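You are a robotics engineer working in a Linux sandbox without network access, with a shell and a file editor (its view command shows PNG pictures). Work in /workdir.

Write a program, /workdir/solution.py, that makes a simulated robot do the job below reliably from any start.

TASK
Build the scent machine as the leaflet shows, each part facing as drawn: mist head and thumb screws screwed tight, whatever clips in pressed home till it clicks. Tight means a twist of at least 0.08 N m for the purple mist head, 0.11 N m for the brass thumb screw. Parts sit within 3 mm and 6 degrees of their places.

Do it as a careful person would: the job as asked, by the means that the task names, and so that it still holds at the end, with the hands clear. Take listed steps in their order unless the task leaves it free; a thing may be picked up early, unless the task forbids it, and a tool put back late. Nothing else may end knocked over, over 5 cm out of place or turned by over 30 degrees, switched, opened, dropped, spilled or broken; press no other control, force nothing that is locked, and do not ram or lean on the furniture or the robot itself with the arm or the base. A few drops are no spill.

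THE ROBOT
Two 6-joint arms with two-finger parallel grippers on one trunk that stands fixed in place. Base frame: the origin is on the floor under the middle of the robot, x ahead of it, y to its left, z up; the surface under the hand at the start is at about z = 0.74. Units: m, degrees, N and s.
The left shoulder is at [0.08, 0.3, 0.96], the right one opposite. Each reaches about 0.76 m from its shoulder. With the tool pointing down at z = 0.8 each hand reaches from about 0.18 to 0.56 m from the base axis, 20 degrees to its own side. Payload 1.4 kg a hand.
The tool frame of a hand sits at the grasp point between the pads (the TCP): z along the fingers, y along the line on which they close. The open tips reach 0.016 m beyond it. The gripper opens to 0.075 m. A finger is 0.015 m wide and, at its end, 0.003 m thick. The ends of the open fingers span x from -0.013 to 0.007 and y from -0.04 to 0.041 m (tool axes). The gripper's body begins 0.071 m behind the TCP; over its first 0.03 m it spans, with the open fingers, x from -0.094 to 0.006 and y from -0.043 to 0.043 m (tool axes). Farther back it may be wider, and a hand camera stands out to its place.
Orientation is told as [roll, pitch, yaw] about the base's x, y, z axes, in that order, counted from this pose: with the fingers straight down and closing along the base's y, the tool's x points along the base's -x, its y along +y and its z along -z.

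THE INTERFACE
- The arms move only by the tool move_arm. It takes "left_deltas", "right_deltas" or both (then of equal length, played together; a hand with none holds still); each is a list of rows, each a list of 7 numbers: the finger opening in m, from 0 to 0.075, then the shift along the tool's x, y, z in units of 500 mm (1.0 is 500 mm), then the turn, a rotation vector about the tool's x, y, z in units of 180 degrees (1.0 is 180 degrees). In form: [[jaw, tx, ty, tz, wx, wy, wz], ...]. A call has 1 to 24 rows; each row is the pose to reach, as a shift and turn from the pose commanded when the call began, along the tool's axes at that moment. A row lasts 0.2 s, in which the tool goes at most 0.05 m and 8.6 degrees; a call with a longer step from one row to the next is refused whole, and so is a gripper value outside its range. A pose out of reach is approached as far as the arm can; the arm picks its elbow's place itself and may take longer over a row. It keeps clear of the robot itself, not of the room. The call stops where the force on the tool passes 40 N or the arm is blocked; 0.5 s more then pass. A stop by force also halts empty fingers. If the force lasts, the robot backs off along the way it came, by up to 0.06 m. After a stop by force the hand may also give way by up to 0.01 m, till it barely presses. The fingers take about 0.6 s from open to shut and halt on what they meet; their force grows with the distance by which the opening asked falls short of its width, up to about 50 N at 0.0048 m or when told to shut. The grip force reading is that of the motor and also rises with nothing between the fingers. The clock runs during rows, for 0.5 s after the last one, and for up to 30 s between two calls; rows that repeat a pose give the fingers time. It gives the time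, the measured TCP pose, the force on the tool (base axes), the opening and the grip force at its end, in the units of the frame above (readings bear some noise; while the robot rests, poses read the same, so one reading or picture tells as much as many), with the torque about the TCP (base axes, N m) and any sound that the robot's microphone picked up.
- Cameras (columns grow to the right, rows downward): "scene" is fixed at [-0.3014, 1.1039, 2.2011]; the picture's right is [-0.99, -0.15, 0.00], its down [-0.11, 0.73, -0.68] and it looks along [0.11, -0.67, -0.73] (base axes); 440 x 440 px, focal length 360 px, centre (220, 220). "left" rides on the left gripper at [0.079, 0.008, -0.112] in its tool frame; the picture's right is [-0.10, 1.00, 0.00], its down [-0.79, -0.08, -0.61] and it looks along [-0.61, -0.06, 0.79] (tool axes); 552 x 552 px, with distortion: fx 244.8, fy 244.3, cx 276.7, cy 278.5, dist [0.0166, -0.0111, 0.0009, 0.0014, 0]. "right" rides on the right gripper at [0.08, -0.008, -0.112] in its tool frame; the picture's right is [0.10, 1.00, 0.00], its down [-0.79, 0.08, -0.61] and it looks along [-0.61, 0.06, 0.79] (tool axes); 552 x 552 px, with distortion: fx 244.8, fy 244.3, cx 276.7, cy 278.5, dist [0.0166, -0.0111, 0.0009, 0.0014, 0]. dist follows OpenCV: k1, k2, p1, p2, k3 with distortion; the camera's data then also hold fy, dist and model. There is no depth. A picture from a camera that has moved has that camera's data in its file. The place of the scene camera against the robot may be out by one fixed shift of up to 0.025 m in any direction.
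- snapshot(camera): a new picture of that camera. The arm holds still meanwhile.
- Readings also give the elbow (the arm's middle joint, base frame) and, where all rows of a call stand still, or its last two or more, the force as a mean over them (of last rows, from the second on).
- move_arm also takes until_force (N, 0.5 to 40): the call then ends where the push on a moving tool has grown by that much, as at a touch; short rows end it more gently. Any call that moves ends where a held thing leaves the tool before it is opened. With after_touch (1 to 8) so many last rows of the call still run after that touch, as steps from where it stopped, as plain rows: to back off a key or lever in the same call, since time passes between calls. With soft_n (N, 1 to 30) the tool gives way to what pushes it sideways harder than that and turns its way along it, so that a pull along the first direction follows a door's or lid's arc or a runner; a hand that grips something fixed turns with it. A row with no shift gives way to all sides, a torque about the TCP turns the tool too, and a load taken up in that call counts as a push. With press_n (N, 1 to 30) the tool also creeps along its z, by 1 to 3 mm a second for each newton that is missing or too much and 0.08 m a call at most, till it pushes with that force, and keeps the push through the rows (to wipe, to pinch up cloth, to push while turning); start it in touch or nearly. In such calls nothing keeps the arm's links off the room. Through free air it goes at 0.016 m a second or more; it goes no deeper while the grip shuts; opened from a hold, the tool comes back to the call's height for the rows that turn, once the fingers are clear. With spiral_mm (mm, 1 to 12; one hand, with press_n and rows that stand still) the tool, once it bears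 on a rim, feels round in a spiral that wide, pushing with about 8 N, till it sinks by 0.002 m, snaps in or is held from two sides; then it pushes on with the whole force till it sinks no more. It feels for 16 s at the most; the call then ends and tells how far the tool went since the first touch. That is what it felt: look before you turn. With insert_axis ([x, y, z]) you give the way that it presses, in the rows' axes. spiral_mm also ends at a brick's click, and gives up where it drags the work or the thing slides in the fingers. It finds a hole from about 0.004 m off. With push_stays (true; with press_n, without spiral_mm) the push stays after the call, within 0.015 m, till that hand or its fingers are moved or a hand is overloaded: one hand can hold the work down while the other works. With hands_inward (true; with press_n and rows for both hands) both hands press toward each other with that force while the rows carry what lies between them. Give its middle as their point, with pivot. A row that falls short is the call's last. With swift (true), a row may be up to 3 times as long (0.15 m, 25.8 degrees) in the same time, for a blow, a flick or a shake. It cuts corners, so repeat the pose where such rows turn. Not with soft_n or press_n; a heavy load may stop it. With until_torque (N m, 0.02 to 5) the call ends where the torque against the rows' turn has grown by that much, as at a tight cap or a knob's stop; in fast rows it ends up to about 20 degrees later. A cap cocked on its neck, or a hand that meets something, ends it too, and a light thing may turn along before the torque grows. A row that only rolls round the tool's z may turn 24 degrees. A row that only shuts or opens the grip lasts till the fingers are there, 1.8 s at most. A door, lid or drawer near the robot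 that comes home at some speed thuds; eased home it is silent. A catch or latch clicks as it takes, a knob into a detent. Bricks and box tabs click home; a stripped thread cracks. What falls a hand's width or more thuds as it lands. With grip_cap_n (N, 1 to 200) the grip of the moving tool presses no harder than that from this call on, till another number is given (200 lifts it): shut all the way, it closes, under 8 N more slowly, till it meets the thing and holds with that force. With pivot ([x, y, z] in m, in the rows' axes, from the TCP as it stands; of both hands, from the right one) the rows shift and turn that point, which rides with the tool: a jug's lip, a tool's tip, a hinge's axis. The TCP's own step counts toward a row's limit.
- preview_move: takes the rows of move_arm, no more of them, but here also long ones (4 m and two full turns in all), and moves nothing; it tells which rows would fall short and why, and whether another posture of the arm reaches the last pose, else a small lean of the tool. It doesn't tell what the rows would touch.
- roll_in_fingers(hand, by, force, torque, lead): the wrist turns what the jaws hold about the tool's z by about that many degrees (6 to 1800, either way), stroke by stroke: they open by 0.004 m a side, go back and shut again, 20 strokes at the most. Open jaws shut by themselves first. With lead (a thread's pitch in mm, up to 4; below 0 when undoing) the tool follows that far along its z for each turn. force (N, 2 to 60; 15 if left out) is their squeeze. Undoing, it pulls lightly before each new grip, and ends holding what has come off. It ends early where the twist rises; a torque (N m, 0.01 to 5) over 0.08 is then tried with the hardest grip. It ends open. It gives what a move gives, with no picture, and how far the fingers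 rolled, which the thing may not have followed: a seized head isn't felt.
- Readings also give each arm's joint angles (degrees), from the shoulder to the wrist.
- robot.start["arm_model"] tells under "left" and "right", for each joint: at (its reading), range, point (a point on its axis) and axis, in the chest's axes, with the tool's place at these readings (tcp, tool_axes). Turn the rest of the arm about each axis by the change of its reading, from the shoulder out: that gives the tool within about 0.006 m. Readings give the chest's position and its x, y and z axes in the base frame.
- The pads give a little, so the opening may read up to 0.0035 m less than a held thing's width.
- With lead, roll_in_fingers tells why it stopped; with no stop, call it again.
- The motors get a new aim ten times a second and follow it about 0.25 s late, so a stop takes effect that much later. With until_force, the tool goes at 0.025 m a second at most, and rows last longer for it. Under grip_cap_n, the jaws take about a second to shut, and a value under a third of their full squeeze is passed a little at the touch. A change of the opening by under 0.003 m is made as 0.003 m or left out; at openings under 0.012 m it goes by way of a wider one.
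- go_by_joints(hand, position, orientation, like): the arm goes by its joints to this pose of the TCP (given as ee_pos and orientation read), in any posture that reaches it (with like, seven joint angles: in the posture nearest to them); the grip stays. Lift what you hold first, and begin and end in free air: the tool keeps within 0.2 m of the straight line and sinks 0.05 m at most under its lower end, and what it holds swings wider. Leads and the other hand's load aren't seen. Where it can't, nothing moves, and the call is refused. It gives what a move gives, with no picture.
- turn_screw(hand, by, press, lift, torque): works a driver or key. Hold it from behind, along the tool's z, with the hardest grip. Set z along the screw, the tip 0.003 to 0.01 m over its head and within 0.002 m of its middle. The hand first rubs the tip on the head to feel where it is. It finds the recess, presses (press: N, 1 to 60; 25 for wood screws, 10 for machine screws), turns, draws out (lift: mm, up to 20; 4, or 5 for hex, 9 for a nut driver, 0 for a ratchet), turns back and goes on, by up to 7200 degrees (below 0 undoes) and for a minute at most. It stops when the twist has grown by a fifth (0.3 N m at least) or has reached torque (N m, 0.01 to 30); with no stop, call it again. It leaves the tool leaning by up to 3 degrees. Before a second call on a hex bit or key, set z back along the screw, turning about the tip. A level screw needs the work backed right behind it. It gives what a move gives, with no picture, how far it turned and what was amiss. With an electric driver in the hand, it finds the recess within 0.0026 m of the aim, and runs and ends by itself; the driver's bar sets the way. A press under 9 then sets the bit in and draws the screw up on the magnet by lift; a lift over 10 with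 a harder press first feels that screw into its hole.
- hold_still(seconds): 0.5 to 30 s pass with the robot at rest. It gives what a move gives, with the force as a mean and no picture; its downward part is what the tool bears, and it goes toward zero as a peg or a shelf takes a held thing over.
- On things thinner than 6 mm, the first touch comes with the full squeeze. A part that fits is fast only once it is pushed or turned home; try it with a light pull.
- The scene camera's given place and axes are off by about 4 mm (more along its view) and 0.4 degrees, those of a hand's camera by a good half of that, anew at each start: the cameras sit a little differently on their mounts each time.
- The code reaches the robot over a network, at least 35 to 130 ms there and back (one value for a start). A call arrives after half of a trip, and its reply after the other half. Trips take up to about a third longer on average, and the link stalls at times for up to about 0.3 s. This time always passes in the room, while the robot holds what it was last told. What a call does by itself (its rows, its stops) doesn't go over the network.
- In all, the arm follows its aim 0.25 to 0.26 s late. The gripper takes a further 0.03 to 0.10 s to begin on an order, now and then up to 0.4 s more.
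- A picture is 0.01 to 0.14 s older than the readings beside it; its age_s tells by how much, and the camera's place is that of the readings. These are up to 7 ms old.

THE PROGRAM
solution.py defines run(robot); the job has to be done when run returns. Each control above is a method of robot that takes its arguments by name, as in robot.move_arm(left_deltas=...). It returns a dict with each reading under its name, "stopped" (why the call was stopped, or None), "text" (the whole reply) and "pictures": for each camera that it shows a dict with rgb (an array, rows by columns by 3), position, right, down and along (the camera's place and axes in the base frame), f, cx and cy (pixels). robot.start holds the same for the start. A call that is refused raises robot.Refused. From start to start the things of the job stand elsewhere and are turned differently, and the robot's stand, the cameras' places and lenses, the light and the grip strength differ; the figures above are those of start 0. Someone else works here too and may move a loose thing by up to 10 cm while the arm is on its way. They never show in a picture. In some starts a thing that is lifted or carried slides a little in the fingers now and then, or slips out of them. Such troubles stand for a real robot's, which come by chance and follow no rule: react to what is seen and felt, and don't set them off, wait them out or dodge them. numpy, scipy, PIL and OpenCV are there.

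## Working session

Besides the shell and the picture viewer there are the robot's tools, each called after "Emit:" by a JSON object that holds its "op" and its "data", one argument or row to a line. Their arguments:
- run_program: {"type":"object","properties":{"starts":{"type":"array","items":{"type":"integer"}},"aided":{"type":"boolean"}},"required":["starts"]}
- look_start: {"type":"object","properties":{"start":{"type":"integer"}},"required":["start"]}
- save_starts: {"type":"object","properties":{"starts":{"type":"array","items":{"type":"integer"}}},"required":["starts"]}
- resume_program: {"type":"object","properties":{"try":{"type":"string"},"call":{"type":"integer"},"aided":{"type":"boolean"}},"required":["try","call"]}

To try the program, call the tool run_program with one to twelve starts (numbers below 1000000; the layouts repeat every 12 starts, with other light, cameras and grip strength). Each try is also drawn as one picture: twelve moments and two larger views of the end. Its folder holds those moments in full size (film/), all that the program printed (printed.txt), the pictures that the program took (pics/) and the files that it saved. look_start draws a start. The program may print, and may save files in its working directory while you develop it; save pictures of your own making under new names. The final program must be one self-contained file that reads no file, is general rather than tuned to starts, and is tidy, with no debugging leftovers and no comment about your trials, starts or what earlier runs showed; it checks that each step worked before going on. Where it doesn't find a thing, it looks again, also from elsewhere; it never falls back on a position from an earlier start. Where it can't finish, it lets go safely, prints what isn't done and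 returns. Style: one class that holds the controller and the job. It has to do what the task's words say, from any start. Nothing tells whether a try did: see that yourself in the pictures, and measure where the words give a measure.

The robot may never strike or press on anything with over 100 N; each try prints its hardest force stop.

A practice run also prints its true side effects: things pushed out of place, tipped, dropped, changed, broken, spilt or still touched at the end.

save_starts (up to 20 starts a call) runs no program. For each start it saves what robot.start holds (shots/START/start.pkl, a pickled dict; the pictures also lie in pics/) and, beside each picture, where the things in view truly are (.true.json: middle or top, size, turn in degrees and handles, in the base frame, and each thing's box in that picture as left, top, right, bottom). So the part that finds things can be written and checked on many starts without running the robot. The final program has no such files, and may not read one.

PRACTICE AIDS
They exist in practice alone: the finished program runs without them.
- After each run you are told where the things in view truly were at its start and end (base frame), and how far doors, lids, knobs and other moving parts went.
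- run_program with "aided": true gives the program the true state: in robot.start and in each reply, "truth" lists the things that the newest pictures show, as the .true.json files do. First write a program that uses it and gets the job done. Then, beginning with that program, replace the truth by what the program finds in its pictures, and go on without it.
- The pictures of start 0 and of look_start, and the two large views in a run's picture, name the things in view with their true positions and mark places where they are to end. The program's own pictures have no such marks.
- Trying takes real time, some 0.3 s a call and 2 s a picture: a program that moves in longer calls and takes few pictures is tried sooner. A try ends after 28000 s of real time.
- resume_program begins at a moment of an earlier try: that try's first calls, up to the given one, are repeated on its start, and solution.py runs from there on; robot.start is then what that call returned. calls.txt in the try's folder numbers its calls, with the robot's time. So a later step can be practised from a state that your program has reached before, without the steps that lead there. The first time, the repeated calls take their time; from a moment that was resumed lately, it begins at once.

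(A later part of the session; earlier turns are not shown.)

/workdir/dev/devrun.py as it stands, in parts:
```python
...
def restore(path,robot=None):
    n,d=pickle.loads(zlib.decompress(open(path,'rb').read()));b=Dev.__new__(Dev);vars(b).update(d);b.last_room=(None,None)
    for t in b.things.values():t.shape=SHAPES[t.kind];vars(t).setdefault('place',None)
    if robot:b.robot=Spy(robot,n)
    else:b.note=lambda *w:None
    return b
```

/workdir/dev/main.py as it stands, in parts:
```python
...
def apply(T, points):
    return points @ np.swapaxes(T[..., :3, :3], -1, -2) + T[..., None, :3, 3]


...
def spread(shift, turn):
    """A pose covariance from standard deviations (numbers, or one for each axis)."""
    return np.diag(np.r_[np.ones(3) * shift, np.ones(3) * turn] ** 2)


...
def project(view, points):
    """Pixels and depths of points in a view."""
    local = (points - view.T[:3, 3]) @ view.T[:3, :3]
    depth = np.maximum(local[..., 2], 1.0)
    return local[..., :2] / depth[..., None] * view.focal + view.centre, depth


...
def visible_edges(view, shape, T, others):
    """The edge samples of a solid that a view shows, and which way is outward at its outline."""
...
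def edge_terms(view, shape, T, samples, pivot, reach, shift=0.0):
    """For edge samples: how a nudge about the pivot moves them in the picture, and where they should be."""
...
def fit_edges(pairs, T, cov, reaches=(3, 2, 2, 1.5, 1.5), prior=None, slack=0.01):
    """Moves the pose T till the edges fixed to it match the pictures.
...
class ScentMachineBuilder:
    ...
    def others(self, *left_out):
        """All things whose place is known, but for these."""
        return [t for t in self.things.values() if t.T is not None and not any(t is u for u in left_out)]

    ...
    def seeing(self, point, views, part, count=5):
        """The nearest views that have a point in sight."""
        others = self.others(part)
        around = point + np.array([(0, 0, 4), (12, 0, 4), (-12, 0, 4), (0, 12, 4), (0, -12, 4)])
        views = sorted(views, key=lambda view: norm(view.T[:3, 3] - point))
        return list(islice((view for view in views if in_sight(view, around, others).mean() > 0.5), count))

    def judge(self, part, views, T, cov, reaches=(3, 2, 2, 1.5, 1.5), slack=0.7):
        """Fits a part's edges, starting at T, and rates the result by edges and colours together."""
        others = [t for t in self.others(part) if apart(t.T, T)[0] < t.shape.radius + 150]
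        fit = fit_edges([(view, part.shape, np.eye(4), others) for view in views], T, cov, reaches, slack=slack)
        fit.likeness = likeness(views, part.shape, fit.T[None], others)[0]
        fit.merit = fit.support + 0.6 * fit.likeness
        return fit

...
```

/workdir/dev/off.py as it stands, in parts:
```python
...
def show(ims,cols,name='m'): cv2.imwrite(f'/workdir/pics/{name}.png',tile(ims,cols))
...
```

```bash
cd /workdir && cat src/p_survey.py src/q_handle.py src/r_job.py; cat solution.py dev/devrun.py dev/t_plan.py dev/lg.py dev/build.py
```

```text
    # ------------------------------------------------------------ taking stock

    def overview(self, lift):
        """Pictures of the whole table from well above it."""
        views = []
        for hand in SIDE:
            for x, y, z, yaw, pitch in OVERVIEW:
                self.travel(hand, hand_pose(hand, x, y, z + lift, yaw, pitch), JAW_OPEN)
                views.append(self.snap(hand))
        return views

    def sweep(self, spots, distance=175.0):
        """Close views of many spots on the table."""
        views = []
        for hand in sorted(SIDE, key=self.parked.get):
            for x, y in sorted((s for s in spots if (s[1] > 0) == (hand == "left")), key=lambda s: (abs(s[1]), s[0])):
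                point = np.array([x, y, 10.0])
                if height(self.table, point) and height(self.room()[1], point) < 60:
                    near = [v for v in views if norm(v.point - point) < 200]
                    for view in self.look_at(point, [hand], near, distance):
                        view.point = point
                        views.append(view)
        return views

    def take_stock(self):
        """Finds the large things, calibrates the arms on them and finds the parts."""
        for hand in SIDE:
            self.parked[hand] = self.go_to(hand, parking_pose(hand))
        views = self.overview(0)
        for hand in SIDE:
            self.fit_mount(hand, [view for view in views if view.hand == hand][::2])
        self.place_cameras(views)
        for view in views:
            self.mask_fingers(view)
        self.calibrate_arms(views)
        self.find_table(views)
        close = self.sweep([(x, y) for x in (375, 505, 635) for y in np.arange(-585, 600, 130)])
        self.views = views + close


    # ------------------------------------------------------------ planning a grasp

    def strain(self, hand, T):
        """A price for how awkward each tool pose is for the arm; infinite out of reach."""
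        spare = np.minimum(*(joints_for(hand, self.errors[hand], at(z=lift) @ T)[1] for lift in (0, 45)))
        tilt = slope(-T[..., :3, 2])
        return np.where((spare > 3) & (tilt < 66), (tilt / 45) ** 2 + 0.12 * np.maximum(12 - spare, 0), np.inf)

    def offers(self, hand, part, poses, margins, prices=0.0, upright=0.0, leans=(0,)):
        """For each grasp on a part at one of these poses: the lowest price, with its pose, tool pose and opening.

        margins: the room beside each pad and its price. leans: by how much the fingers may meet the part askew.
        """
        grasps, room = grasps_of(part.kind), self.room(part)
        askew = at(z=8 - np.abs(leans) / 6) @ about("x", leans) @ at(z=-8)
        T = (poses[:, None, None] @ grasps.poses @ askew[:, None]).reshape(-1, len(grasps.poses), 4, 4)
        prices = (np.ones(len(poses)) * prices)[:, None] + np.abs(leans) / 6
        cost = self.strain(hand, T) + prices.reshape(-1, 1) + upright * slope(-T[..., :3, 2]) / 45
        every = np.arange(len(grasps.poses))
        best = SimpleNamespace(cost=every + np.inf, row=every * 0, jaw=every * 0.0)
        for row in np.argsort(cost, 0):
            for margin, extra in margins:
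                g = np.flatnonzero(cost[row, every] + extra < best.cost - 0.1)
                jaw = np.minimum(grasps.widths[g] + 2 * margin, JAW_OPEN)
                total = cost[row[g], g] + extra + crowding(room, T[row[g], g], jaw)
                free = np.isfinite(total)
                total[free] += crowding(room, T[row[g], g][free] @ at(z=-APPROACH), jaw[free])
                better = total < best.cost[g]
                g = g[better]
                best.cost[g], best.row[g], best.jaw[g] = total[better], row[g], jaw[better]
        best.pose, best.tool = poses[best.row // len(leans)], T[best.row, every]
        return best

    # ------------------------------------------------------------ picking up

    def steer(self, hand, T, step=6.0, **options):
        """Moves the tool straight to T, allowing for how far it trails its command just now."""
        trail = np.clip(inverse(hand, self.aim[hand])[0] - self.joints(hand), -2, 2)
        goal = forward(hand, np.clip(self.reach(hand, T)[0] + trail, JOINT_MIN, JOINT_MAX))
        self.play(hand, stepped(self.aim[hand], goal, step, min(step / 2, 7)), **options)
        self.note("steer", step_between(self.tool(hand), T))  #DBG

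    def settle(self, hand, T, tolerance, tries=3):
        """Nudges the tool till it is at T."""
        for _ in range(tries):
            off = step_between(self.tool(hand), T)
            if norm(off * [1, 1, 0.3, 0.3, 0.3, 0.5]) < tolerance:
                break
            self.steer(hand, T, 3.0)

    def shut(self, hand, part, width, force=45):
        """Shuts the fingers on a part and notes how it then lies in them."""
        self.set_jaw(hand, 0, grip_cap_n=force)
        if not width - 4.5 < self.opening(hand) < width + 2.5:
            raise Trouble("the fingers shut to %.0f mm on the %s" % (self.opening(hand), part.kind))
        self.held[hand], part.width = part, width

    def see_held(self, hand, view, doubt=1.0):
        """Refines how the part lies in the fingers."""
        part, tool = self.held[hand], view.T @ inv(self.mount[hand])
        cov = carried(spread(doubt * np.array([1.5, 0.5, 1.5]), doubt * np.array([1, 4, 1])), tool)
        fit = self.judge(part, [view], tool @ part.grip, cov, (4, 3, 2, 2, 1.5, 1.5), slack=0.3)
        self.note("held", part.name, fit.support, fit.likeness, fit.count, step_between(part.grip, inv(tool) @ fit.T))  #DBG
        self.picture(view, part, fit.T, "held")  #DBG
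        part.T, part.grip = fit.T, inv(tool) @ fit.T
        return fit

    def pick(self, hand, part, offer, g):
        """Takes a part by the grasp number g of an offer."""
        grasps, part.T = grasps_of(part.kind), offer.pose[g]
        grasp, width, jaw = inv(part.T) @ offer.tool[g], grasps.widths[g], offer.jaw[g]
        self.travel(hand, part.T @ grasp @ at(z=-APPROACH), jaw)
        view = self.look(hand)
        fit = self.judge(part, [view], part.T, spread([1.5, 1.5, 0.7], [1, 1, 2]), (4, 3, 2, 1.5, 1.5), slack=0.1)
        self.note("before", part.name, fit.support, fit.likeness, step_between(part.T, fit.T))  #DBG
        self.picture(view, part, fit.T, "before")  #DBG
        part.T = fit.T
        self.steer(hand, part.T @ grasp @ at(z=-3))
        self.steer(hand, part.T @ grasp, 3.0)
        self.settle(hand, part.T @ grasp, 1.0, 3)
        off = step_between(np.eye(4), inv(part.T @ grasp) @ self.tool(hand))
        self.shut(hand, part, width)
        part.grip = inv(grasps.poses[g] @ nudged(np.eye(4), off * [1, 0, 1, 0, 1, 0]))
        self.slide(hand, at(z=25) @ self.tool(hand), 5.0)
        self.see_held(hand, self.look(hand))

    def let_go(self, hand, jaw):
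        part = self.held[hand]
        part.T, self.held[hand] = self.tool(hand) @ part.grip, None
        self.set_jaw(hand, jaw)
        self.slide(hand, self.tool(hand) @ at(z=-APPROACH), 6.0)

    def push(self, hand, force, rows=(6,), ease=True, **options):
        """Pushes straight down with that force, then eases off; gives the lowest tool pose and whether it clicked."""
        axis, clicked = -self.tool(hand)[2, :3], False
        for count in rows:
            self.send(hand, np.array([self.aim[hand]] * count), press_n=force, insert_axis=axis.tolist(), **options)
            clicked = any(sound in self.reading["text"].partition("heard")[2] for sound in ("snap", "click"))
            if clicked or self.reading["stopped"]:
                break
        lowest = self.tool(hand)
        if ease:
            self.relax(hand, 2.0)
        return lowest, clicked

    # ------------------------------------------------------------ the chassis

    def stands(self):
        """Free places for the chassis, one for each way that it may face, priced by how far the arms must reach."""
        chassis = self.things["chassis"]
        x, y, yaw = np.mgrid[370:560:10, -200:201:10, -180:180:15].reshape(3, -1, 24).transpose(0, 2, 1)
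        T = at(x, y) @ about("z", yaw)
        price = self.stand_price(T)
        room, rim = self.room(chassis), apply(at(z=0), skin([box(230, 135, 0, 0.1, None)], 14))
        near = widened(room[12][::4, ::4], 10).repeat(4, 0).repeat(4, 1)
        for k in range(len(T)):
            points = apply(T[k], rim)
            free = (height(room[12], points).max(1) == 0) & (height(self.table, points).min(1) > 0)
            price[k] += np.where(free, height(near, points).max(1) / 60, np.inf)
        k = np.arange(len(T)), price.argmin(1)
        return T[k], price[k]

    def stand_price(self, T):
        price = 0.0
        for step in STEPS:
            hand = "left" if step.kind in ("cell", "strap", "cover", "wheel", "nozzle") else "right"
            far = norm((T @ step.place)[..., :2, 3] - [SHOULDER_X, SIDE[hand] * SHOULDER_Y], axis=-1)
            price += (1 + 20 * step.twist) * (np.maximum(far - 420, 0) / 90) ** 2
        return price

    def bring_chassis(self):
        """Moves the chassis to where both arms reach it well."""
        chassis = self.things["chassis"]
        grasps = grasps_of("chassis")
        for _ in range(3):
            stands, prices = self.stands()
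            self.note("stand", self.stand_price(chassis.T), prices)  #DBG
            if self.stand_price(chassis.T) < prices.min() + 2:
                return
            plans = []
            for hand in SIDE:
                here = self.offers(hand, chassis, chassis.T[None], [(9, 0)])
                there = self.offers(hand, chassis, stands, [(6, 0)], 2 * prices)
                total = grasps.prices + here.cost + there.cost
                g = total.argmin()
                plans.append((total[g], hand, g, here, there.pose[g]))
            cost, hand, g, here, stand = min(plans, key=lambda plan: plan[0])
            self.note("plan", cost, hand, g, step_between(np.eye(4), stand), step_between(np.eye(4), grasps.poses[g]))  #DBG
            self.pick(hand, chassis, here, g)
            self.travel(hand, at(z=20) @ stand @ inv(chassis.grip))
            self.steer(hand, at(z=5) @ stand @ inv(chassis.grip))
            self.push(hand, 3)
            self.let_go(hand, grasps.widths[g] + 14)
            chassis.T = levelled(chassis.T, 0)
            view = self.look(hand, [t for t in self.landmarks() if t is not chassis])
            s = self.sight(chassis, view, chassis.T, 5)
            self.note("chassis", s.support, step_between(chassis.T, s.T))  #DBG
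            chassis.T = levelled(s.T, 0)
            self.picture(view, chassis, s.T, "stand")  #DBG

    # ------------------------------------------------------------ fitting the parts

    def inspect(self, part):
        """Takes a close look at a part from two sides."""
        views, point = [], apply(part.T, colour_middle(part.shape)[None])[0]
        for _ in range(2):
            views += self.look_at(point, taken=views)
        colour = main_colour(part.shape)
        rest = [without(view, self.others(part), CONFUSED.get(colour, [colour])) for view in views]
        fits = [self.judge(part, views, part.T, spread([3, 3, 1.5], [2, 2, 5]), (5, 4, 3, 2, 1.5, 1.5)),
                self.fit_about(part, rest, point, self.ground(part))]
        self.note("inspect", part.name, [(round(f.support, 2), round(f.likeness, 2), step_between(part.T, f.T)) for f in fits if f])  #DBG
        fit = max((fit for fit in fits if fit), key=lambda fit: fit.merit)
        part.T = fit.T
        for view in views: self.picture(view, part, fit.T, "inspect")  #DBG

    def register(self, hand):
        """A view from where the hand is, corrected by the machine itself."""
        view = self.snap(hand)
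        self.mask_fingers(view)
        base = self.things["cover" if self.things["cover"].place is not None else "chassis"]
        for doubt in (3.5, 8):
            seen = self.sight(base, view, base.T, doubt)
            self.note("register", seen.support, seen.count, step_between(base.T, seen.T))  #DBG
            if seen.support > 0.5:
                break
        correction = base.T @ inv(seen.T)
        self.drift[hand], view.T = correction @ self.drift[hand], correction @ view.T
        return view

    def goals(self, step):
        return self.things["chassis"].T @ step.place @ SYMMETRY[step.kind]

    def seat(self, hand, part, step, goal, jaw):
        hover = at(z=step.depth + 4) @ goal
        self.travel(hand, at(z=10) @ hover @ inv(part.grip))
        for attempt in range(4):
            for _ in range(2):
                self.see_held(hand, self.register(hand), 0.5)
                self.settle(hand, hover @ inv(part.grip), 0.6, 8)
            self.note("hover", step_between(hover, self.tool(hand) @ part.grip))  #DBG
            lowest, _ = self.push(hand, 4, ease=False)
            self.note("touch", step_between(goal, lowest @ part.grip))  #DBG
            if (lowest @ part.grip)[2, 3] > goal[2, 3] + step.depth - 3.5:
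                lowest, _ = self.push(hand, 6, spiral_mm=3, ease=False)
                self.note("spiral", step_between(goal, lowest @ part.grip))  #DBG
            self.relax(hand, 2)
            self.see_held(hand, self.register(hand), 1)
            self.note("seated", step_between(goal, part.T))  #DBG
            self.true(part.kind)  #DBG
            if part.T[2, 3] < goal[2, 3] + step.depth - 3 and apart(part.T, goal)[1] < 7:
                break
            self.slide(hand, at(z=8) @ self.tool(hand))
        self.let_go(hand, jaw)
        view = self.register(hand)
        self.true(part.kind)  #DBG
        self.picture(view, part, goal, "left")  #DBG
        part.T, part.place = goal, inv(self.things["chassis"].T) @ goal

    def press(self, part, point, force):
        """Presses on a point of a part with the shut fingertips."""
        yaw, pitch = (a.ravel() for a in np.meshgrid(np.arange(0, 360, 15), (0, 15, 30, -15)))
        T = at(*point) @ about("z", yaw) @ about("y", -pitch) @ DOWN @ at(np.where(pitch > 0, 3, -1), 0, -16)
        crowded = crowding(self.room(part), at(z=3) @ T, 0)
        cost = {hand: self.strain(hand, T) + crowded + self.parked[hand]
                + np.abs(self.reach(hand, T)[0] - self.joints(hand)).max(1) / 200 for hand in SIDE}
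        hand = min(SIDE, key=lambda hand: cost[hand].min())
        T = T[cost[hand].argmin()]
        self.travel(hand, at(z=22) @ T)
        self.set_jaw(hand, 0, grip_cap_n=15)
        self.register(hand)
        self.steer(hand, at(z=6 + 4) @ T)
        self.settle(hand, at(z=6) @ T, 1.5)
        lowest, clicked = self.push(hand, force, (14, 10, 10))
        self.note("pressed", step_between(T, lowest), step_between(T, self.tool(hand)))  #DBG
        self.slide(hand, at(z=25) @ self.tool(hand))

    def install(self, part, step):
        self.inspect(part)
        grasps, goals, plans = grasps_of(part.kind), self.goals(step), []
        starts = part.T @ SYMMETRY[part.kind]
        for hand in SIDE:
            here = self.offers(hand, part, starts, [(8, 0), (4, 0.8)], leans=(0,) if len(starts) > 4 else (0, -12, 12))
            there = self.offers(hand, part, at(z=step.drop) @ goals, [(4, 0), (2, 0.5)], upright=1 + 10 * step.twist)
            total = grasps.prices + here.cost + there.cost
            g = total.argmin()
            self.note("offers", hand, here.cost.min(), there.cost.min(), total[g])  #DBG
            plans.append((total[g], hand, g, here, there.pose[g], there.jaw[g]))
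        cost, hand, g, here, goal, release = min(plans, key=lambda plan: plan[0])
        self.note("plan", cost, hand, grasps.widths[g], grasps.poses[g][:3, 3], "tilts", slope(-here.tool[g][:3, 2]), slope(-(goal @ grasps.poses[g])[:3, 2]))  #DBG
        if not np.isfinite(cost):
            raise Trouble("there is no way to take the " + part.kind)
        self.pick(hand, part, here, g)
        self.seat(hand, part, step, goal, release)
        if not step.twist:
            self.press(part, part.T[:3, 3] + [0, 0, part.shape.corners[:, 2].max()], 29)
            view = self.register(hand)
            self.true(part.kind)  #DBG
            self.picture(view, part, part.T, "pressed")  #DBG
import sys;sys.path.insert(0,'/workdir/dev')
from devrun import *
def run(robot):
    b=restore('/workdir/runs/022_start36/ck_s3.pkl',robot)
    try:
      for k in (5,6,7,8,9,11):
            step=STEPS[k]
            part=[t for t in b.things.values() if t.kind==step.kind and t.place is None][0]
            b.note('=====',part.name)
            b.install(part,step)
            b.save('s%d'%k)
    except Exception:b.note(traceback.format_exc()[-300:])
"""development wrapper: logs calls, records pictures, checkpoints"""
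import os;os.environ['OMP_NUM_THREADS']='1';os.environ['OPENBLAS_NUM_THREADS']='1'
import sys,pickle,time,traceback,shutil,zlib;sys.path.insert(0,'/workdir/dev')
import main
from main import *
cv2.setNumThreads(1)
np.set_printoptions(precision=2,suppress=True,linewidth=200,legacy='1.25')
def fmt(w): return ' '.join('%.2f'%x if isinstance(x,float) else str(x) for x in w).replace('array','')
class Spy:
    def __init__(s,robot,n=0):s.r=robot;s.n=n;s.start=robot.start;s.Refused=robot.Refused;s.log=open('log.txt','a',buffering=1);s.t0=time.time();s.truth=None
    def __getattr__(s,k):
        def f(**a):
            s.n+=1;r=getattr(s.r,k)(**a)
            if r.get('truth'):s.truth=r['truth']
            if k!='snapshot':
                h=a.get('hand') or ('left' if 'left_deltas' in a else 'right')
                extra=[l for l in r['text'].split('\n') if not l.startswith(('clock','left_','right_','chest')) and 'joints allow' not in l]
                s.log.write('#%d t%.0f %s %s %s F%s w%.1f g%.0f %s\n'%(s.n,r['clock'],k,h[0],{x:(len(y) if 'deltas' in x else y) for x,y in a.items() if x not in('hand','insert_axis','position','orientation','like')},r[h+'_force'],r[h+'_gripper_width']*1e3,r[h+'_grip_force'],' | '.join(extra).replace('; the commanded pose is now the measured one','').replace('tool went since the first touch','went')))
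            return r
        return f
class Dev(ScentMachineBuilder):
    def note(s,*w):s.robot.log.write('  '+fmt(w)+'\n')
    def snap(s,hand):
        v=super().snap(hand);v.n=s.robot.n;s.note('snap #%d'%v.n,hand);return v
    def picture(s,view,part,T,label):
        import off
        r=min(max(part.shape.radius*1.4,35),130);os.makedirs('c',exist_ok=True)
        cv2.imwrite('c/%04d_%s.png'%(view.n,label),off.crop(view,T[:3,3],r,[(part.shape,T)],300,'%d %s %s'%(view.n,label,part.name),s.others(part)))
    def true(s,*kinds):
        from truth import short
        L=[(short(t['name']),np.array(t['centre'])*1e3-[0,0,740],t['yaw'],t['tilt']) for t in s.robot.truth or []]
        C=[at(p[0],p[1],0)@about('z',y) for n,p,y,t in L if n=='chassis']
        for n,p,y,t in L:
            if n in kinds and (n!='cell' or p[2]>24 or len(kinds)>1):
                if C and n!='chassis' and norm(p[:2]-C[0][:2,3])<135:s.note('TRUE(ch)',n,apply(inv(C[0]),p[None])[0],'yaw %.0f tilt %.1f'%((y-step_between(np.eye(4),C[0])[5]+180)%360-180,t))
                elif n=='chassis' or not C:s.note('TRUE',n,p,'yaw %.0f tilt %.1f'%(y,t))
    def save(s,tag):
        d={k:v for k,v in vars(s).items() if k not in('robot','last_room')};d['reading']={k:v for k,v in s.reading.items() if k!='pictures'}
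        for t in s.things.values():t.shape=None
        open('ck_%s.pkl'%tag,'wb').write(zlib.compress(pickle.dumps((s.robot.n,d)),1))
        for t in s.things.values():t.shape=SHAPES[t.kind]
        s.note('CHECKPOINT',tag,'call',s.robot.n,'real %.0f cpu %.0f'%(time.time()-s.robot.t0,time.process_time()))
def restore(path,robot=None):
    n,d=pickle.loads(zlib.decompress(open(path,'rb').read()));b=Dev.__new__(Dev);vars(b).update(d);b.last_room=(None,None)
    for t in b.things.values():t.shape=SHAPES[t.kind];vars(t).setdefault('place',None)
    if robot:b.robot=Spy(robot,n)
    else:b.note=lambda *w:None
    return b
from devrun import *
b=restore('/workdir/runs/022_start36/ck_s3.pkl')
for k,step in enumerate(STEPS):
    if k<4:continue
    part=[t for t in b.things.values() if t.kind==step.kind and t.place is None][0];G=grasps_of(part.kind);t=time.time();o=[]
    starts=part.T@SYMMETRY[part.kind]
    for h in SIDE:
        here=b.offers(h,part,starts,[(8,0),(4,.8)],leans=(0,) if len(starts)>4 else (0,-12,12));there=b.offers(h,part,at(z=step.drop)@b.goals(step),[(4,0),(2,.5)],upright=1+10*step.twist)
        o+=[here.cost.min(),there.cost.min(),(G.prices+here.cost+there.cost).min()]
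    print(part.name,part.T[:3,3].round(),round(slope(part.T[:3,2])),np.array(o),'%.1fs'%(time.time()-t))
    part.T=b.goals(step)[0];part.place=step.place
"""lg.py [run glob] [from line] : prints the newest log and tiles its crops"""
import sys,glob,os,re,cv2,numpy as np
d=sorted(glob.glob('/workdir/runs/%s*'%(sys.argv[1] if len(sys.argv)>1 else '')))[-1];print(d)
L=[l.rstrip()[:260] for l in open(d+'/log.txt') if not l.startswith('  snap')]
pat=sys.argv[2] if len(sys.argv)>2 else '.'
for l in L:
    if re.search(pat,l):print(re.sub(r"'?(left|right)_deltas'?: ",'n',l).replace("'",'').replace('move_arm ','').replace('  ',' '))
F=sorted(glob.glob(d+'/c/*%s*.png'%(sys.argv[3] if len(sys.argv)>3 else '')))[-24:]
if F:
    ims=[cv2.imread(f) for f in F];c=min(len(ims),6 if len(ims)>8 else 4)
    while len(ims)%c:ims.append(ims[0]*0)
    cv2.imwrite('/workdir/pics/m.png',np.vstack([np.hstack(ims[i:i+c]) for i in range(0,len(ims),c)]))
"""python3 dev/build.py [final]: joins src/*.py into dev/main.py (and, with 'final', strips #DBG lines into solution.py)"""
import glob,sys
src=''.join(open(f).read() for f in sorted(glob.glob('/workdir/src/[a-z]_*.py')))
open('/workdir/dev/main.py','w').write(src)
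if 'final' in sys.argv:
    open('/workdir/solution.py','w').write(''.join(l for l in src.splitlines(True) if '#DBG' not in l).rstrip()+'\n')
```

```bash
cd /workdir && ls pics | head -50; ls runs | tail -20; cat dev/off.py | head -60; cd dev && sed -i "s#runs/022_start36/ck_s3.pkl#runs/024_start36/ck_s7.pkl#; s/if k<4:continue/if k<8:continue/" t_plan.py && OMP_NUM_THREADS=1 python3 t_plan.py; cd ..; python3 dev/lg.py 024 'offers|plan|inspect|=====' | tail -12
```

```text
leaf.png
m.png
m2.png
011_start35
012_start36
012_start37
013_start36
013_start37
013_start38
013_start39
013_start40
013_start41
014_start36
015_start36
016_start36
017_start36
018_start36
019_start36
020_start36
021_start36
022_start36
023_start36
024_start36
# offline helpers on top of main.py
import sys,pickle,time;sys.path.insert(0,'/workdir/dev')
import main
from main import *
np.set_printoptions(precision=2,suppress=True,linewidth=170)
def mmT(T): T=T.copy();T[:3,3]=T[:3,3]*1e3-[0,0,740];return T
def camT(p):
    C=at(*(np.array(p['position'])*1e3-[0,0,740]));C[:3,:3]=Rotation.from_matrix(np.array([p['right'],p['down'],p['along']]).T).as_matrix();return C
def tile(ims,cols):
    ims=list(ims)
    while len(ims)%cols: ims.append(np.zeros_like(ims[0]))
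    return np.vstack([np.hstack(ims[i:i+cols]) for i in range(0,len(ims),cols)])
def crop(view,P,half,items=(),n=300,label='',others=(),gamma=.8):
    """zoomed crop about world point P with edge overlays; items=(shape,T)"""
    u,d=project(view,np.asarray(P,float));r=half*view.focal[0]/d;k=n/(2*r)
    M=np.array([[k,0,n/2-k*u[0]],[0,k,n/2-k*u[1]]]);im=cv2.warpAffine(view.image.astype('f4')/64,M,(n,n),flags=cv2.INTER_CUBIC)
    im=np.ascontiguousarray((np.clip(im/255,0,1)**gamma*255).astype('u1')[...,::-1])
    for j,(shape,T) in enumerate(items):
        i,_=visible_edges(view,shape,T,[o for o in others if o.T is not T])
        for x in project(view,apply(T,shape.points[i]))[0]@M[:,:2].T+M[:,2]: cv2.circle(im,(int(x[0]*16),int(x[1]*16)),11,((0,255,255),(255,0,255))[j>0],-1,cv2.LINE_AA,4)
    im=np.ascontiguousarray(im[::-1,::-1]);cv2.putText(im,label,(3,12),0,.4,(255,255,255),1)
    return im
def show(ims,cols,name='m'): cv2.imwrite(f'/workdir/pics/{name}.png',tile(ims,cols))
def rawview(p):
    K=np.array([[p['f'],0,p['cx']],[0,p['fy'],p['cy']],[0,0,1]])
    m=cv2.initUndistortRectifyMap(K,np.array(p['dist']),None,K,(552,552),cv2.CV_32FC2)[0]
    im=cv2.GaussianBlur(cv2.remap(p['rgb'].astype('f4'),m,None,cv2.INTER_CUBIC),(0,0),.5)
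    free=np.zeros((552,552),'u1');free[4:-4,4:-4]=1
    return SimpleNamespace(image=im,T=camT(p),focal=K[[0,1],[0,1]],centre=K[:2,2],free=free,hand=p.get('hand'))
def bundle(build,par,free,obs,rounds=(2.5,2,1.5,1.2),sig=1.0,spacing=1.5,quiet=False):
    """obs: list of namespaces(pairs=[(view,key,others)],T,cov,prior); build(par,key)->pieces. refines poses and parameters"""
    for R in rounds:
        cache={};M=[]
        for o in obs:
            rows=[]
            for view,key,others in o.pairs:
                if key not in cache:
                    S=solid(build(par,key),spacing);dP=[]
                    for k in free:
                        dV=(np.concatenate([p.corners.reshape(-1,3) for p in build(dict(par,**{k:par[k]+.1}),key)])-S.corners)/.1
                        dP.append(dV[S.ends[:,0]]*(1-S.share[:,None])+dV[S.ends[:,1]]*S.share[:,None])
                    cache[key]=S,np.array(dP)
                S,dP=cache[key];sm=visible_edges(view,S,o.T,others)
                if not len(sm[0]):continue
                J,d,c,sz=edge_terms(view,S,o.T,sm,o.T[:3,3],R)
                rows.append((J[:,:6],np.einsum('kij,ij->ik',dP[:,sm[0]],J[:,:3]@o.T[:3,:3]),d,c*sz/.36))
            if rows:M.append((o,*map(np.concatenate,zip(*rows))))
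        x=np.zeros(len(free));xs=[np.zeros(6)]*len(M)
        for it in range(6):
            H=np.eye(len(free))*sig;g=-x*sig;keep=[]
            for (o,A,B,d,w),xi in zip(M,xs):
                r=d-A@xi-B@x;W=w/(1+(r/(R/4))**2);P=inv(o.cov);Hi=inv(A.T@(A*W[:,None])+P);C=A.T@(B*W[:,None]);gi=A.T@(W*r)+P@(step_between(o.T,o.prior)-xi)
                H+=B.T@(B*W[:,None])-C.T@Hi@C;g+=B.T@(W*r)-C.T@Hi@gi;keep.append((Hi,C,gi))
            dx=np.linalg.solve(H,g);x+=dx;xs=[xi+Hi@(gi-C@dx) for xi,(Hi,C,gi) in zip(xs,keep)]
        for k,v in zip(free,x):par[k]+=v
        for m,xi in zip(M,xs):m[0].T=nudged(m[0].T,xi)
    sd=np.sqrt(np.diag(inv(H)))
    if not quiet:print(' '.join('%s=%.2f(%.2f)'%(k,par[k],e) for k,e in zip(free,sd)),'| med res %.2f'%np.median(np.abs(np.concatenate([m[3][m[4]>.5] for m in M]))))
def classes(v,names):
    cols=[(255,255,255),(0,0,255),(0,255,0),(255,0,0),(0,255,255),(255,0,255),(255,255,0),(0,128,255)];o=np.zeros(v.image.shape)
bottle8 [ 578. -427.   29.] 1 [ inf 1.11  inf 0.43 0.   1.85] 0.1s
pump9 [ 639. -391.   32.] 1 [ inf 0.44  inf 0.45 0.5  2.46] 0.5s
tube10 [ 505. -478.   26.] 84 [ inf 2.61  inf 0.04 0.   4.44] 0.5s
bridge11 [ 470. -408.   14.] 2 [ inf 0.44  inf 0.   0.   0.87] 0.4s
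mist head12 [ 602. -329.   21.] 88 [ inf 1.64  inf 0.11 0.   3.83] 0.4s
cover [574. 195.   6.] 0 [0.56 0.44 3.03  inf 0.    inf] 0.1s
screw13 [ 653. -498.   18.] 1 [ inf 0.27  inf 1.   0.    inf] 0.3s
screw14 [ 354. -445.   13.] 1 [ inf 1.49  inf 0.   0.   0.4 ] 0.4s
wheel15 [341. 181.   7.] 0 [0.   0.44 0.96 0.33 0.   1.18] 0.5s
nozzle16 [ 573. -123.   26.] 179 [1.99 1.11  inf 0.11 0.    inf] 0.3s
 offers right 0.00 0.00 0.00
 plan 0.00 right 12 [-1.5 0. 15. ] tilts 2.02 0.00
 ===== filter6
 inspect filter6 [(0.45, 0.29, ([-0.27, -1.38, 1.51, -0.51, -0.78, 1.61])), (0.73, 0.5, ([ 0.01, -0.91, -6.12, -0. , -0.21, 1.24]))]
 offers left inf 0.94 inf
 offers right 0.00 0.50 0.60
 plan 0.60 right 8 [-1.5 0. 20. ] tilts 0.33 0.00
 ===== bottle8
 inspect bottle8 [(0.51, 0.77, ([ 1.37, -1.66, 0.38, -0.33, -0.61, -1.82])), (0.6, 0.83, ([ 5.6 , 1. , -3.44, 27.39, 94.54, 68.78]))]
 offers left inf 1.11 inf
 offers right 1.50 0.00 inf
 plan inf left 36 [1.5 0. 1. ] tilts 89.97 180.00
```

```bash
cd /workdir && python3 dev/lg.py 024 'XXX' inspect; cat dev/truth.py; cat dev/cr.py
```

```text
/workdir/runs/024_start36
import pickle,numpy as np
SHORT={'chassis':'chassis','fan':'fan','filter':'filter','pump':'pump','bottle':'bottle','tube':'tube','cover':'cover','blue cell':'cell','strap':'strap','card':'card','bridge':'bridge','mist':'mist head','screw':'screw','wheel':'wheel','nozzle':'nozzle','fittings':'fittings tray','parts board':'parts tray','leaflet':'leaflet'}
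def short(n): return ([v for k,v in SHORT.items() if k in n]+[n])[0]
def union(lists):
    out=[]
    for L in lists:
        for t in L or []:
            p=np.array(t['centre'])*1e3-[0,0,740];n=short(t['name'])
            if not any(o[0]==n and np.linalg.norm(o[1]-p)<6 for o in out):out.append((n,p,t['yaw'],t['tilt']))
    return sorted(out,key=lambda o:o[0])
if __name__=='__main__':
    for s in range(24,36):
        U=union(x['truth'] for x in pickle.load(open(f'../runs/011_start{s}/shots.pkl','rb')))
        print(s%12,len(U),'; '.join('%s %d,%d,%d y%d t%d'%(n,*p.round(),y,t) for n,p,y,t in U if n in('screw','card','tube','nozzle','wheel','bridge','fan','leaflet') and (t>4 or n in('nozzle','wheel','leaflet'))))
import sys,glob,cv2,numpy as np
d=sorted(glob.glob('/workdir/runs/%s*'%sys.argv[1]))[-1];lo,hi=int(sys.argv[2]),int(sys.argv[3])
F=[f for f in sorted(glob.glob(d+'/c/*%s*.png'%(sys.argv[4] if len(sys.argv)>4 else ''))) if lo<=int(f.split('/')[-1][:4])<=hi][:24]
ims=[cv2.imread(f) for f in F];c=min(len(ims),6)
while len(ims)%c:ims.append(ims[0]*0)
cv2.imwrite('/workdir/pics/m.png',np.vstack([np.hstack(ims[i:i+c]) for i in range(0,len(ims),c)]))
```

View /workdir/pics/m.png

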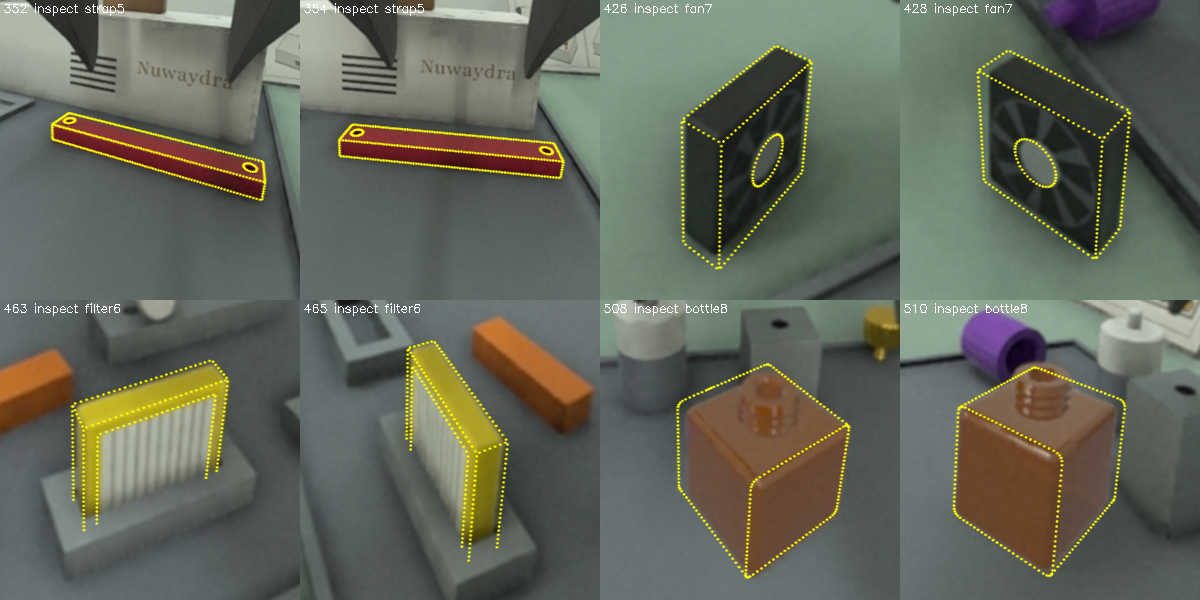

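View /workdir/pics/leaf.png

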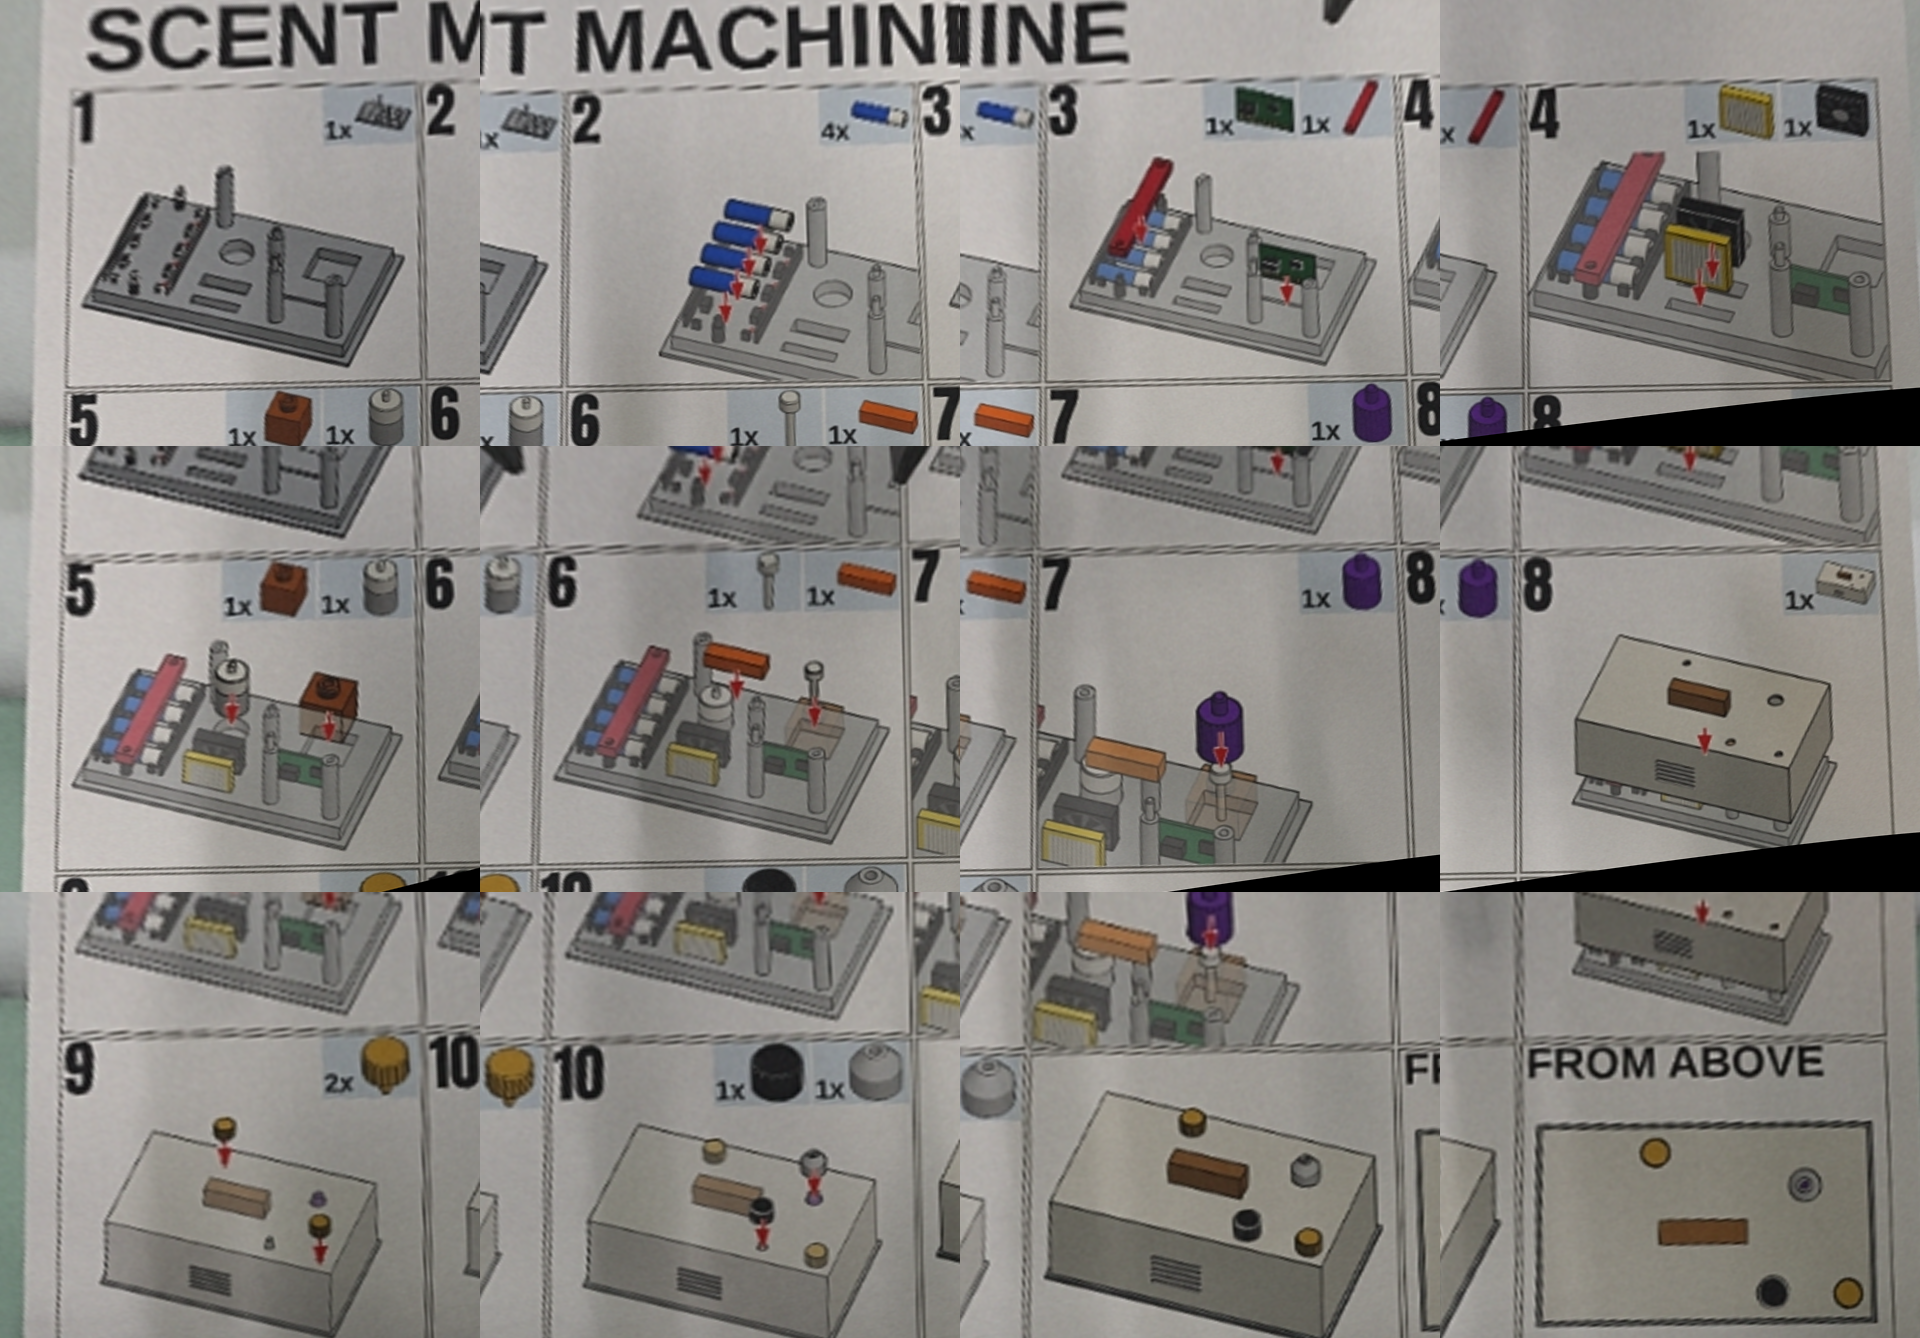

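```bash
cd /workdir/dev && cat > edges.py <<'EOF'
from devrun import *
import off
def crop(b,view,part,T=None,n=300,label=''):
    T=part.T if T is None else T;sh=part.shape
    u,d=project(view,T[:3,3]);r=max(sh.radius*1.25,22)*view.focal[0]/d;k=n/(2*r)
    M=np.array([[k,0,n/2-k*u[0]],[0,k,n/2-k*u[1]]]);im=cv2.warpAffine(view.image.astype('f4')/64,M,(n,n),flags=cv2.INTER_CUBIC)
    im=np.ascontiguousarray((np.clip(im/255,0,1)**.75*255).astype('u1')[...,::-1]);raw=im.copy()
    f=b.judge(part,[view],T,spread(.01,.01),slack=.7)
    f2=fit_edges([(view,sh,np.eye(4),b.others(part))],T,spread([1,1,1],.01),slack=.01);T=f2.T
    s=visible_edges(view,sh,T,b.others(part))
    if len(s[0]):
        J,o,c,sz=edge_terms(view,sh,T,s,T[:3,3],1.5)
        for x,oo,cc in zip(project(view,apply(T,sh.points[s[0]]))[0]@M[:,:2].T+M[:,2],o,c):
            cv2.circle(im,(int(x[0]*16),int(x[1]*16)),14,(0,0,255) if cc<.15 else (0,255,0) if abs(oo)<.8 else (255,255,0),-1,cv2.LINE_AA,4)
    im=np.ascontiguousarray(im[::-1,::-1]);cv2.putText(im,'%s s%.2f l%.2f'%(label,f.support,f.likeness),(3,12),0,.4,(255,255,255),1)
    return im
if __name__=='__main__':
    b=restore('/workdir/runs/013_start%s/ck_stock.pkl'%sys.argv[1]);ims=[]
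    for kind in sys.argv[2:]:
        for p in [t for t in b.things.values() if t.kind==kind.replace('_',' ') and t.T is not None][:1]:
            for v in b.seeing(p.T[:3,3],b.views,p,3):ims.append(crop(b,v,p,label=kind))
    off.show(ims,6)
EOF
python3 edges.py 36 bottle pump card tube mist_head screw bridge wheel
```

```text
Traceback (most recent call last):
  File "/workdir/dev/edges.py", line 22, in <module>
    off.show(ims,6)
    ~~~~~~~~^^^^^^^
  File "/workdir/dev/off.py", line 23, in show
    def show(ims,cols,name='m'): cv2.imwrite(f'/workdir/pics/{name}.png',tile(ims,cols))
                                                                         ~~~~^^^^^^^^^^
  File "/workdir/dev/off.py", line 12, in tile
    return np.vstack([np.hstack(ims[i:i+cols]) for i in range(0,len(ims),cols)])
           ~~~~~~~~~^^^^^^^^^^^^^^^^^^^^^^^^^^^^^^^^^^^^^^^^^^^^^^^^^^^^^^^^^^^^
ValueError: need at least one array to concatenate
```

View /workdir/pics/m.png

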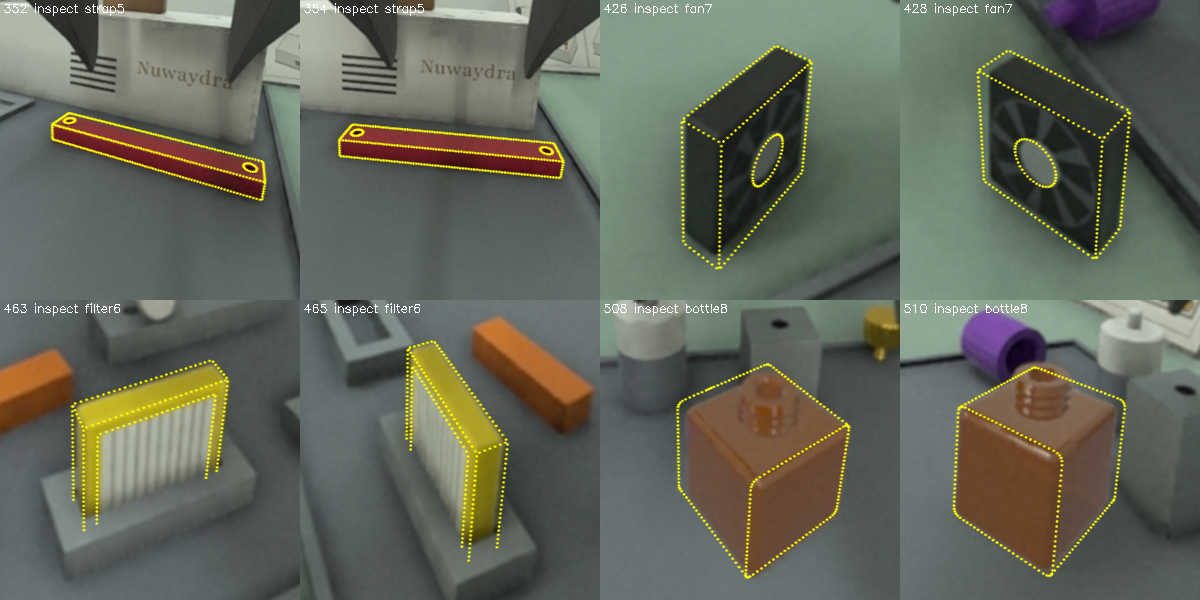

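```bash
cd /workdir/dev && sed -i "s#restore('/workdir/runs/013_start%s/ck_stock.pkl'%sys.argv\[1\])#restore('/workdir/runs/'+sys.argv[1])#" edges.py && python3 edges.py 024_start36/ck_s7.pkl bottle pump card tube mist_head screw bridge wheel; cat t_find.py
```

```text
from devrun import *
from off import crop,show,classes
from truth import union
import glob
KINDS=['cell']*4+['card','strap','filter','fan','bottle','pump','tube','bridge','mist head','screw','screw','wheel','nozzle']
def stock(n):
    b=restore(sorted(glob.glob(f'/workdir/runs/*_start{n}/ck_stock.pkl'))[-1]);b.things={k:t for k,t in b.things.items() if t.shape.radius>100}
    b.truth=union(x['truth'] for x in pickle.load(open(f'/workdir/runs/011_start{24+int(n)%12}/shots.pkl','rb')));return b
def found(n,verbose=False):
    b=stock(n)
    if verbose:b.note=lambda *w:print(fmt(w))
    P=[thing_of(k,None,k+str(i)) for i,k in enumerate(KINDS)]
    for p in P:b.things[p.name]=p
    t=time.time();b.search(P,b.views);b.t=time.time()-t;b.P=P
    return b
def gauge(b):
    A=np.array([[p for n,p,y,_ in b.truth if n==k][0][:2] for k in('chassis','cover','filter')]);B=np.array([b.things[k].T[:2,3] for k in('chassis','cover','filter6')])
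    M=cv2.estimateAffinePartial2D(A,B,ransacReprojThreshold=50)[0];return lambda p:np.r_[M@np.r_[p[:2],1],p[2]]
if __name__=='__main__':
  for n in sys.argv[1:]:
    b=found(n,len(sys.argv)==2);g=gauge(b);out=[]
    for p in b.P:
        if p.T is None:out.append(p.kind+' MISSING');continue
        c=[(norm(g(x)-p.T[:3,3]),t) for k,x,y,t in b.truth if k==p.kind];e,t=min(c) if c else (0,0)
        mt=slope(p.T[:3,2]);bad=e>9 or p.fit.merit<.8 or (p.kind!='cell' and min(abs(mt-t),abs(abs(mt-t)-90)if p.kind in('bridge','fan') else 99,abs(mt+t-180)if p.kind in('wheel','filter','fan','strap','bridge') else 99)>8)
        if bad:out.append('%s e%.0f tilt %.0f/%.0f sup %.2f like %.2f'%(p.kind,e,mt,t,p.fit.support,p.fit.likeness))
    print(n,len(b.views),'%.1fs'%b.t,'; '.join(out))
    pickle.dump({p.name:p.T for p in b.P},open(f'parts{n}.pkl','wb'))
    if len(sys.argv)==2:show([crop(v,p.T[:3,3],max(p.shape.radius*1.2,25),[(p.shape,p.T)],160,others=b.others(),label=p.kind) for p in b.P if p.T is not None for v in (b.seeing(p.T[:3,3],b.views,p)*2)[:2]],10)Traceback (most recent call last):
  File "/workdir/dev/edges.py", line 22, in <module>
    off.show(ims,6)
    ~~~~~~~~^^^^^^^
  File "/workdir/dev/off.py", line 23, in show
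    def show(ims,cols,name='m'): cv2.imwrite(f'/workdir/pics/{name}.png',tile(ims,cols))
                                                                         ~~~~^^^^^^^^^^
  File "/workdir/dev/off.py", line 12, in tile
    return np.vstack([np.hstack(ims[i:i+cols]) for i in range(0,len(ims),cols)])
           ~~~~~~~~~^^^^^^^^^^^^^^^^^^^^^^^^^^^^^^^^^^^^^^^^^^^^^^^^^^^^^^^^^^^^
    return _nx.concatenate(arrs, 0, dtype=dtype, casting=casting)
           ~~~~~~~~~~~~~~~^^^^^^^^^^^^^^^^^^^^^^^^^^^^^^^^^^^^^^^
ValueError: need at least one array to concatenate
```

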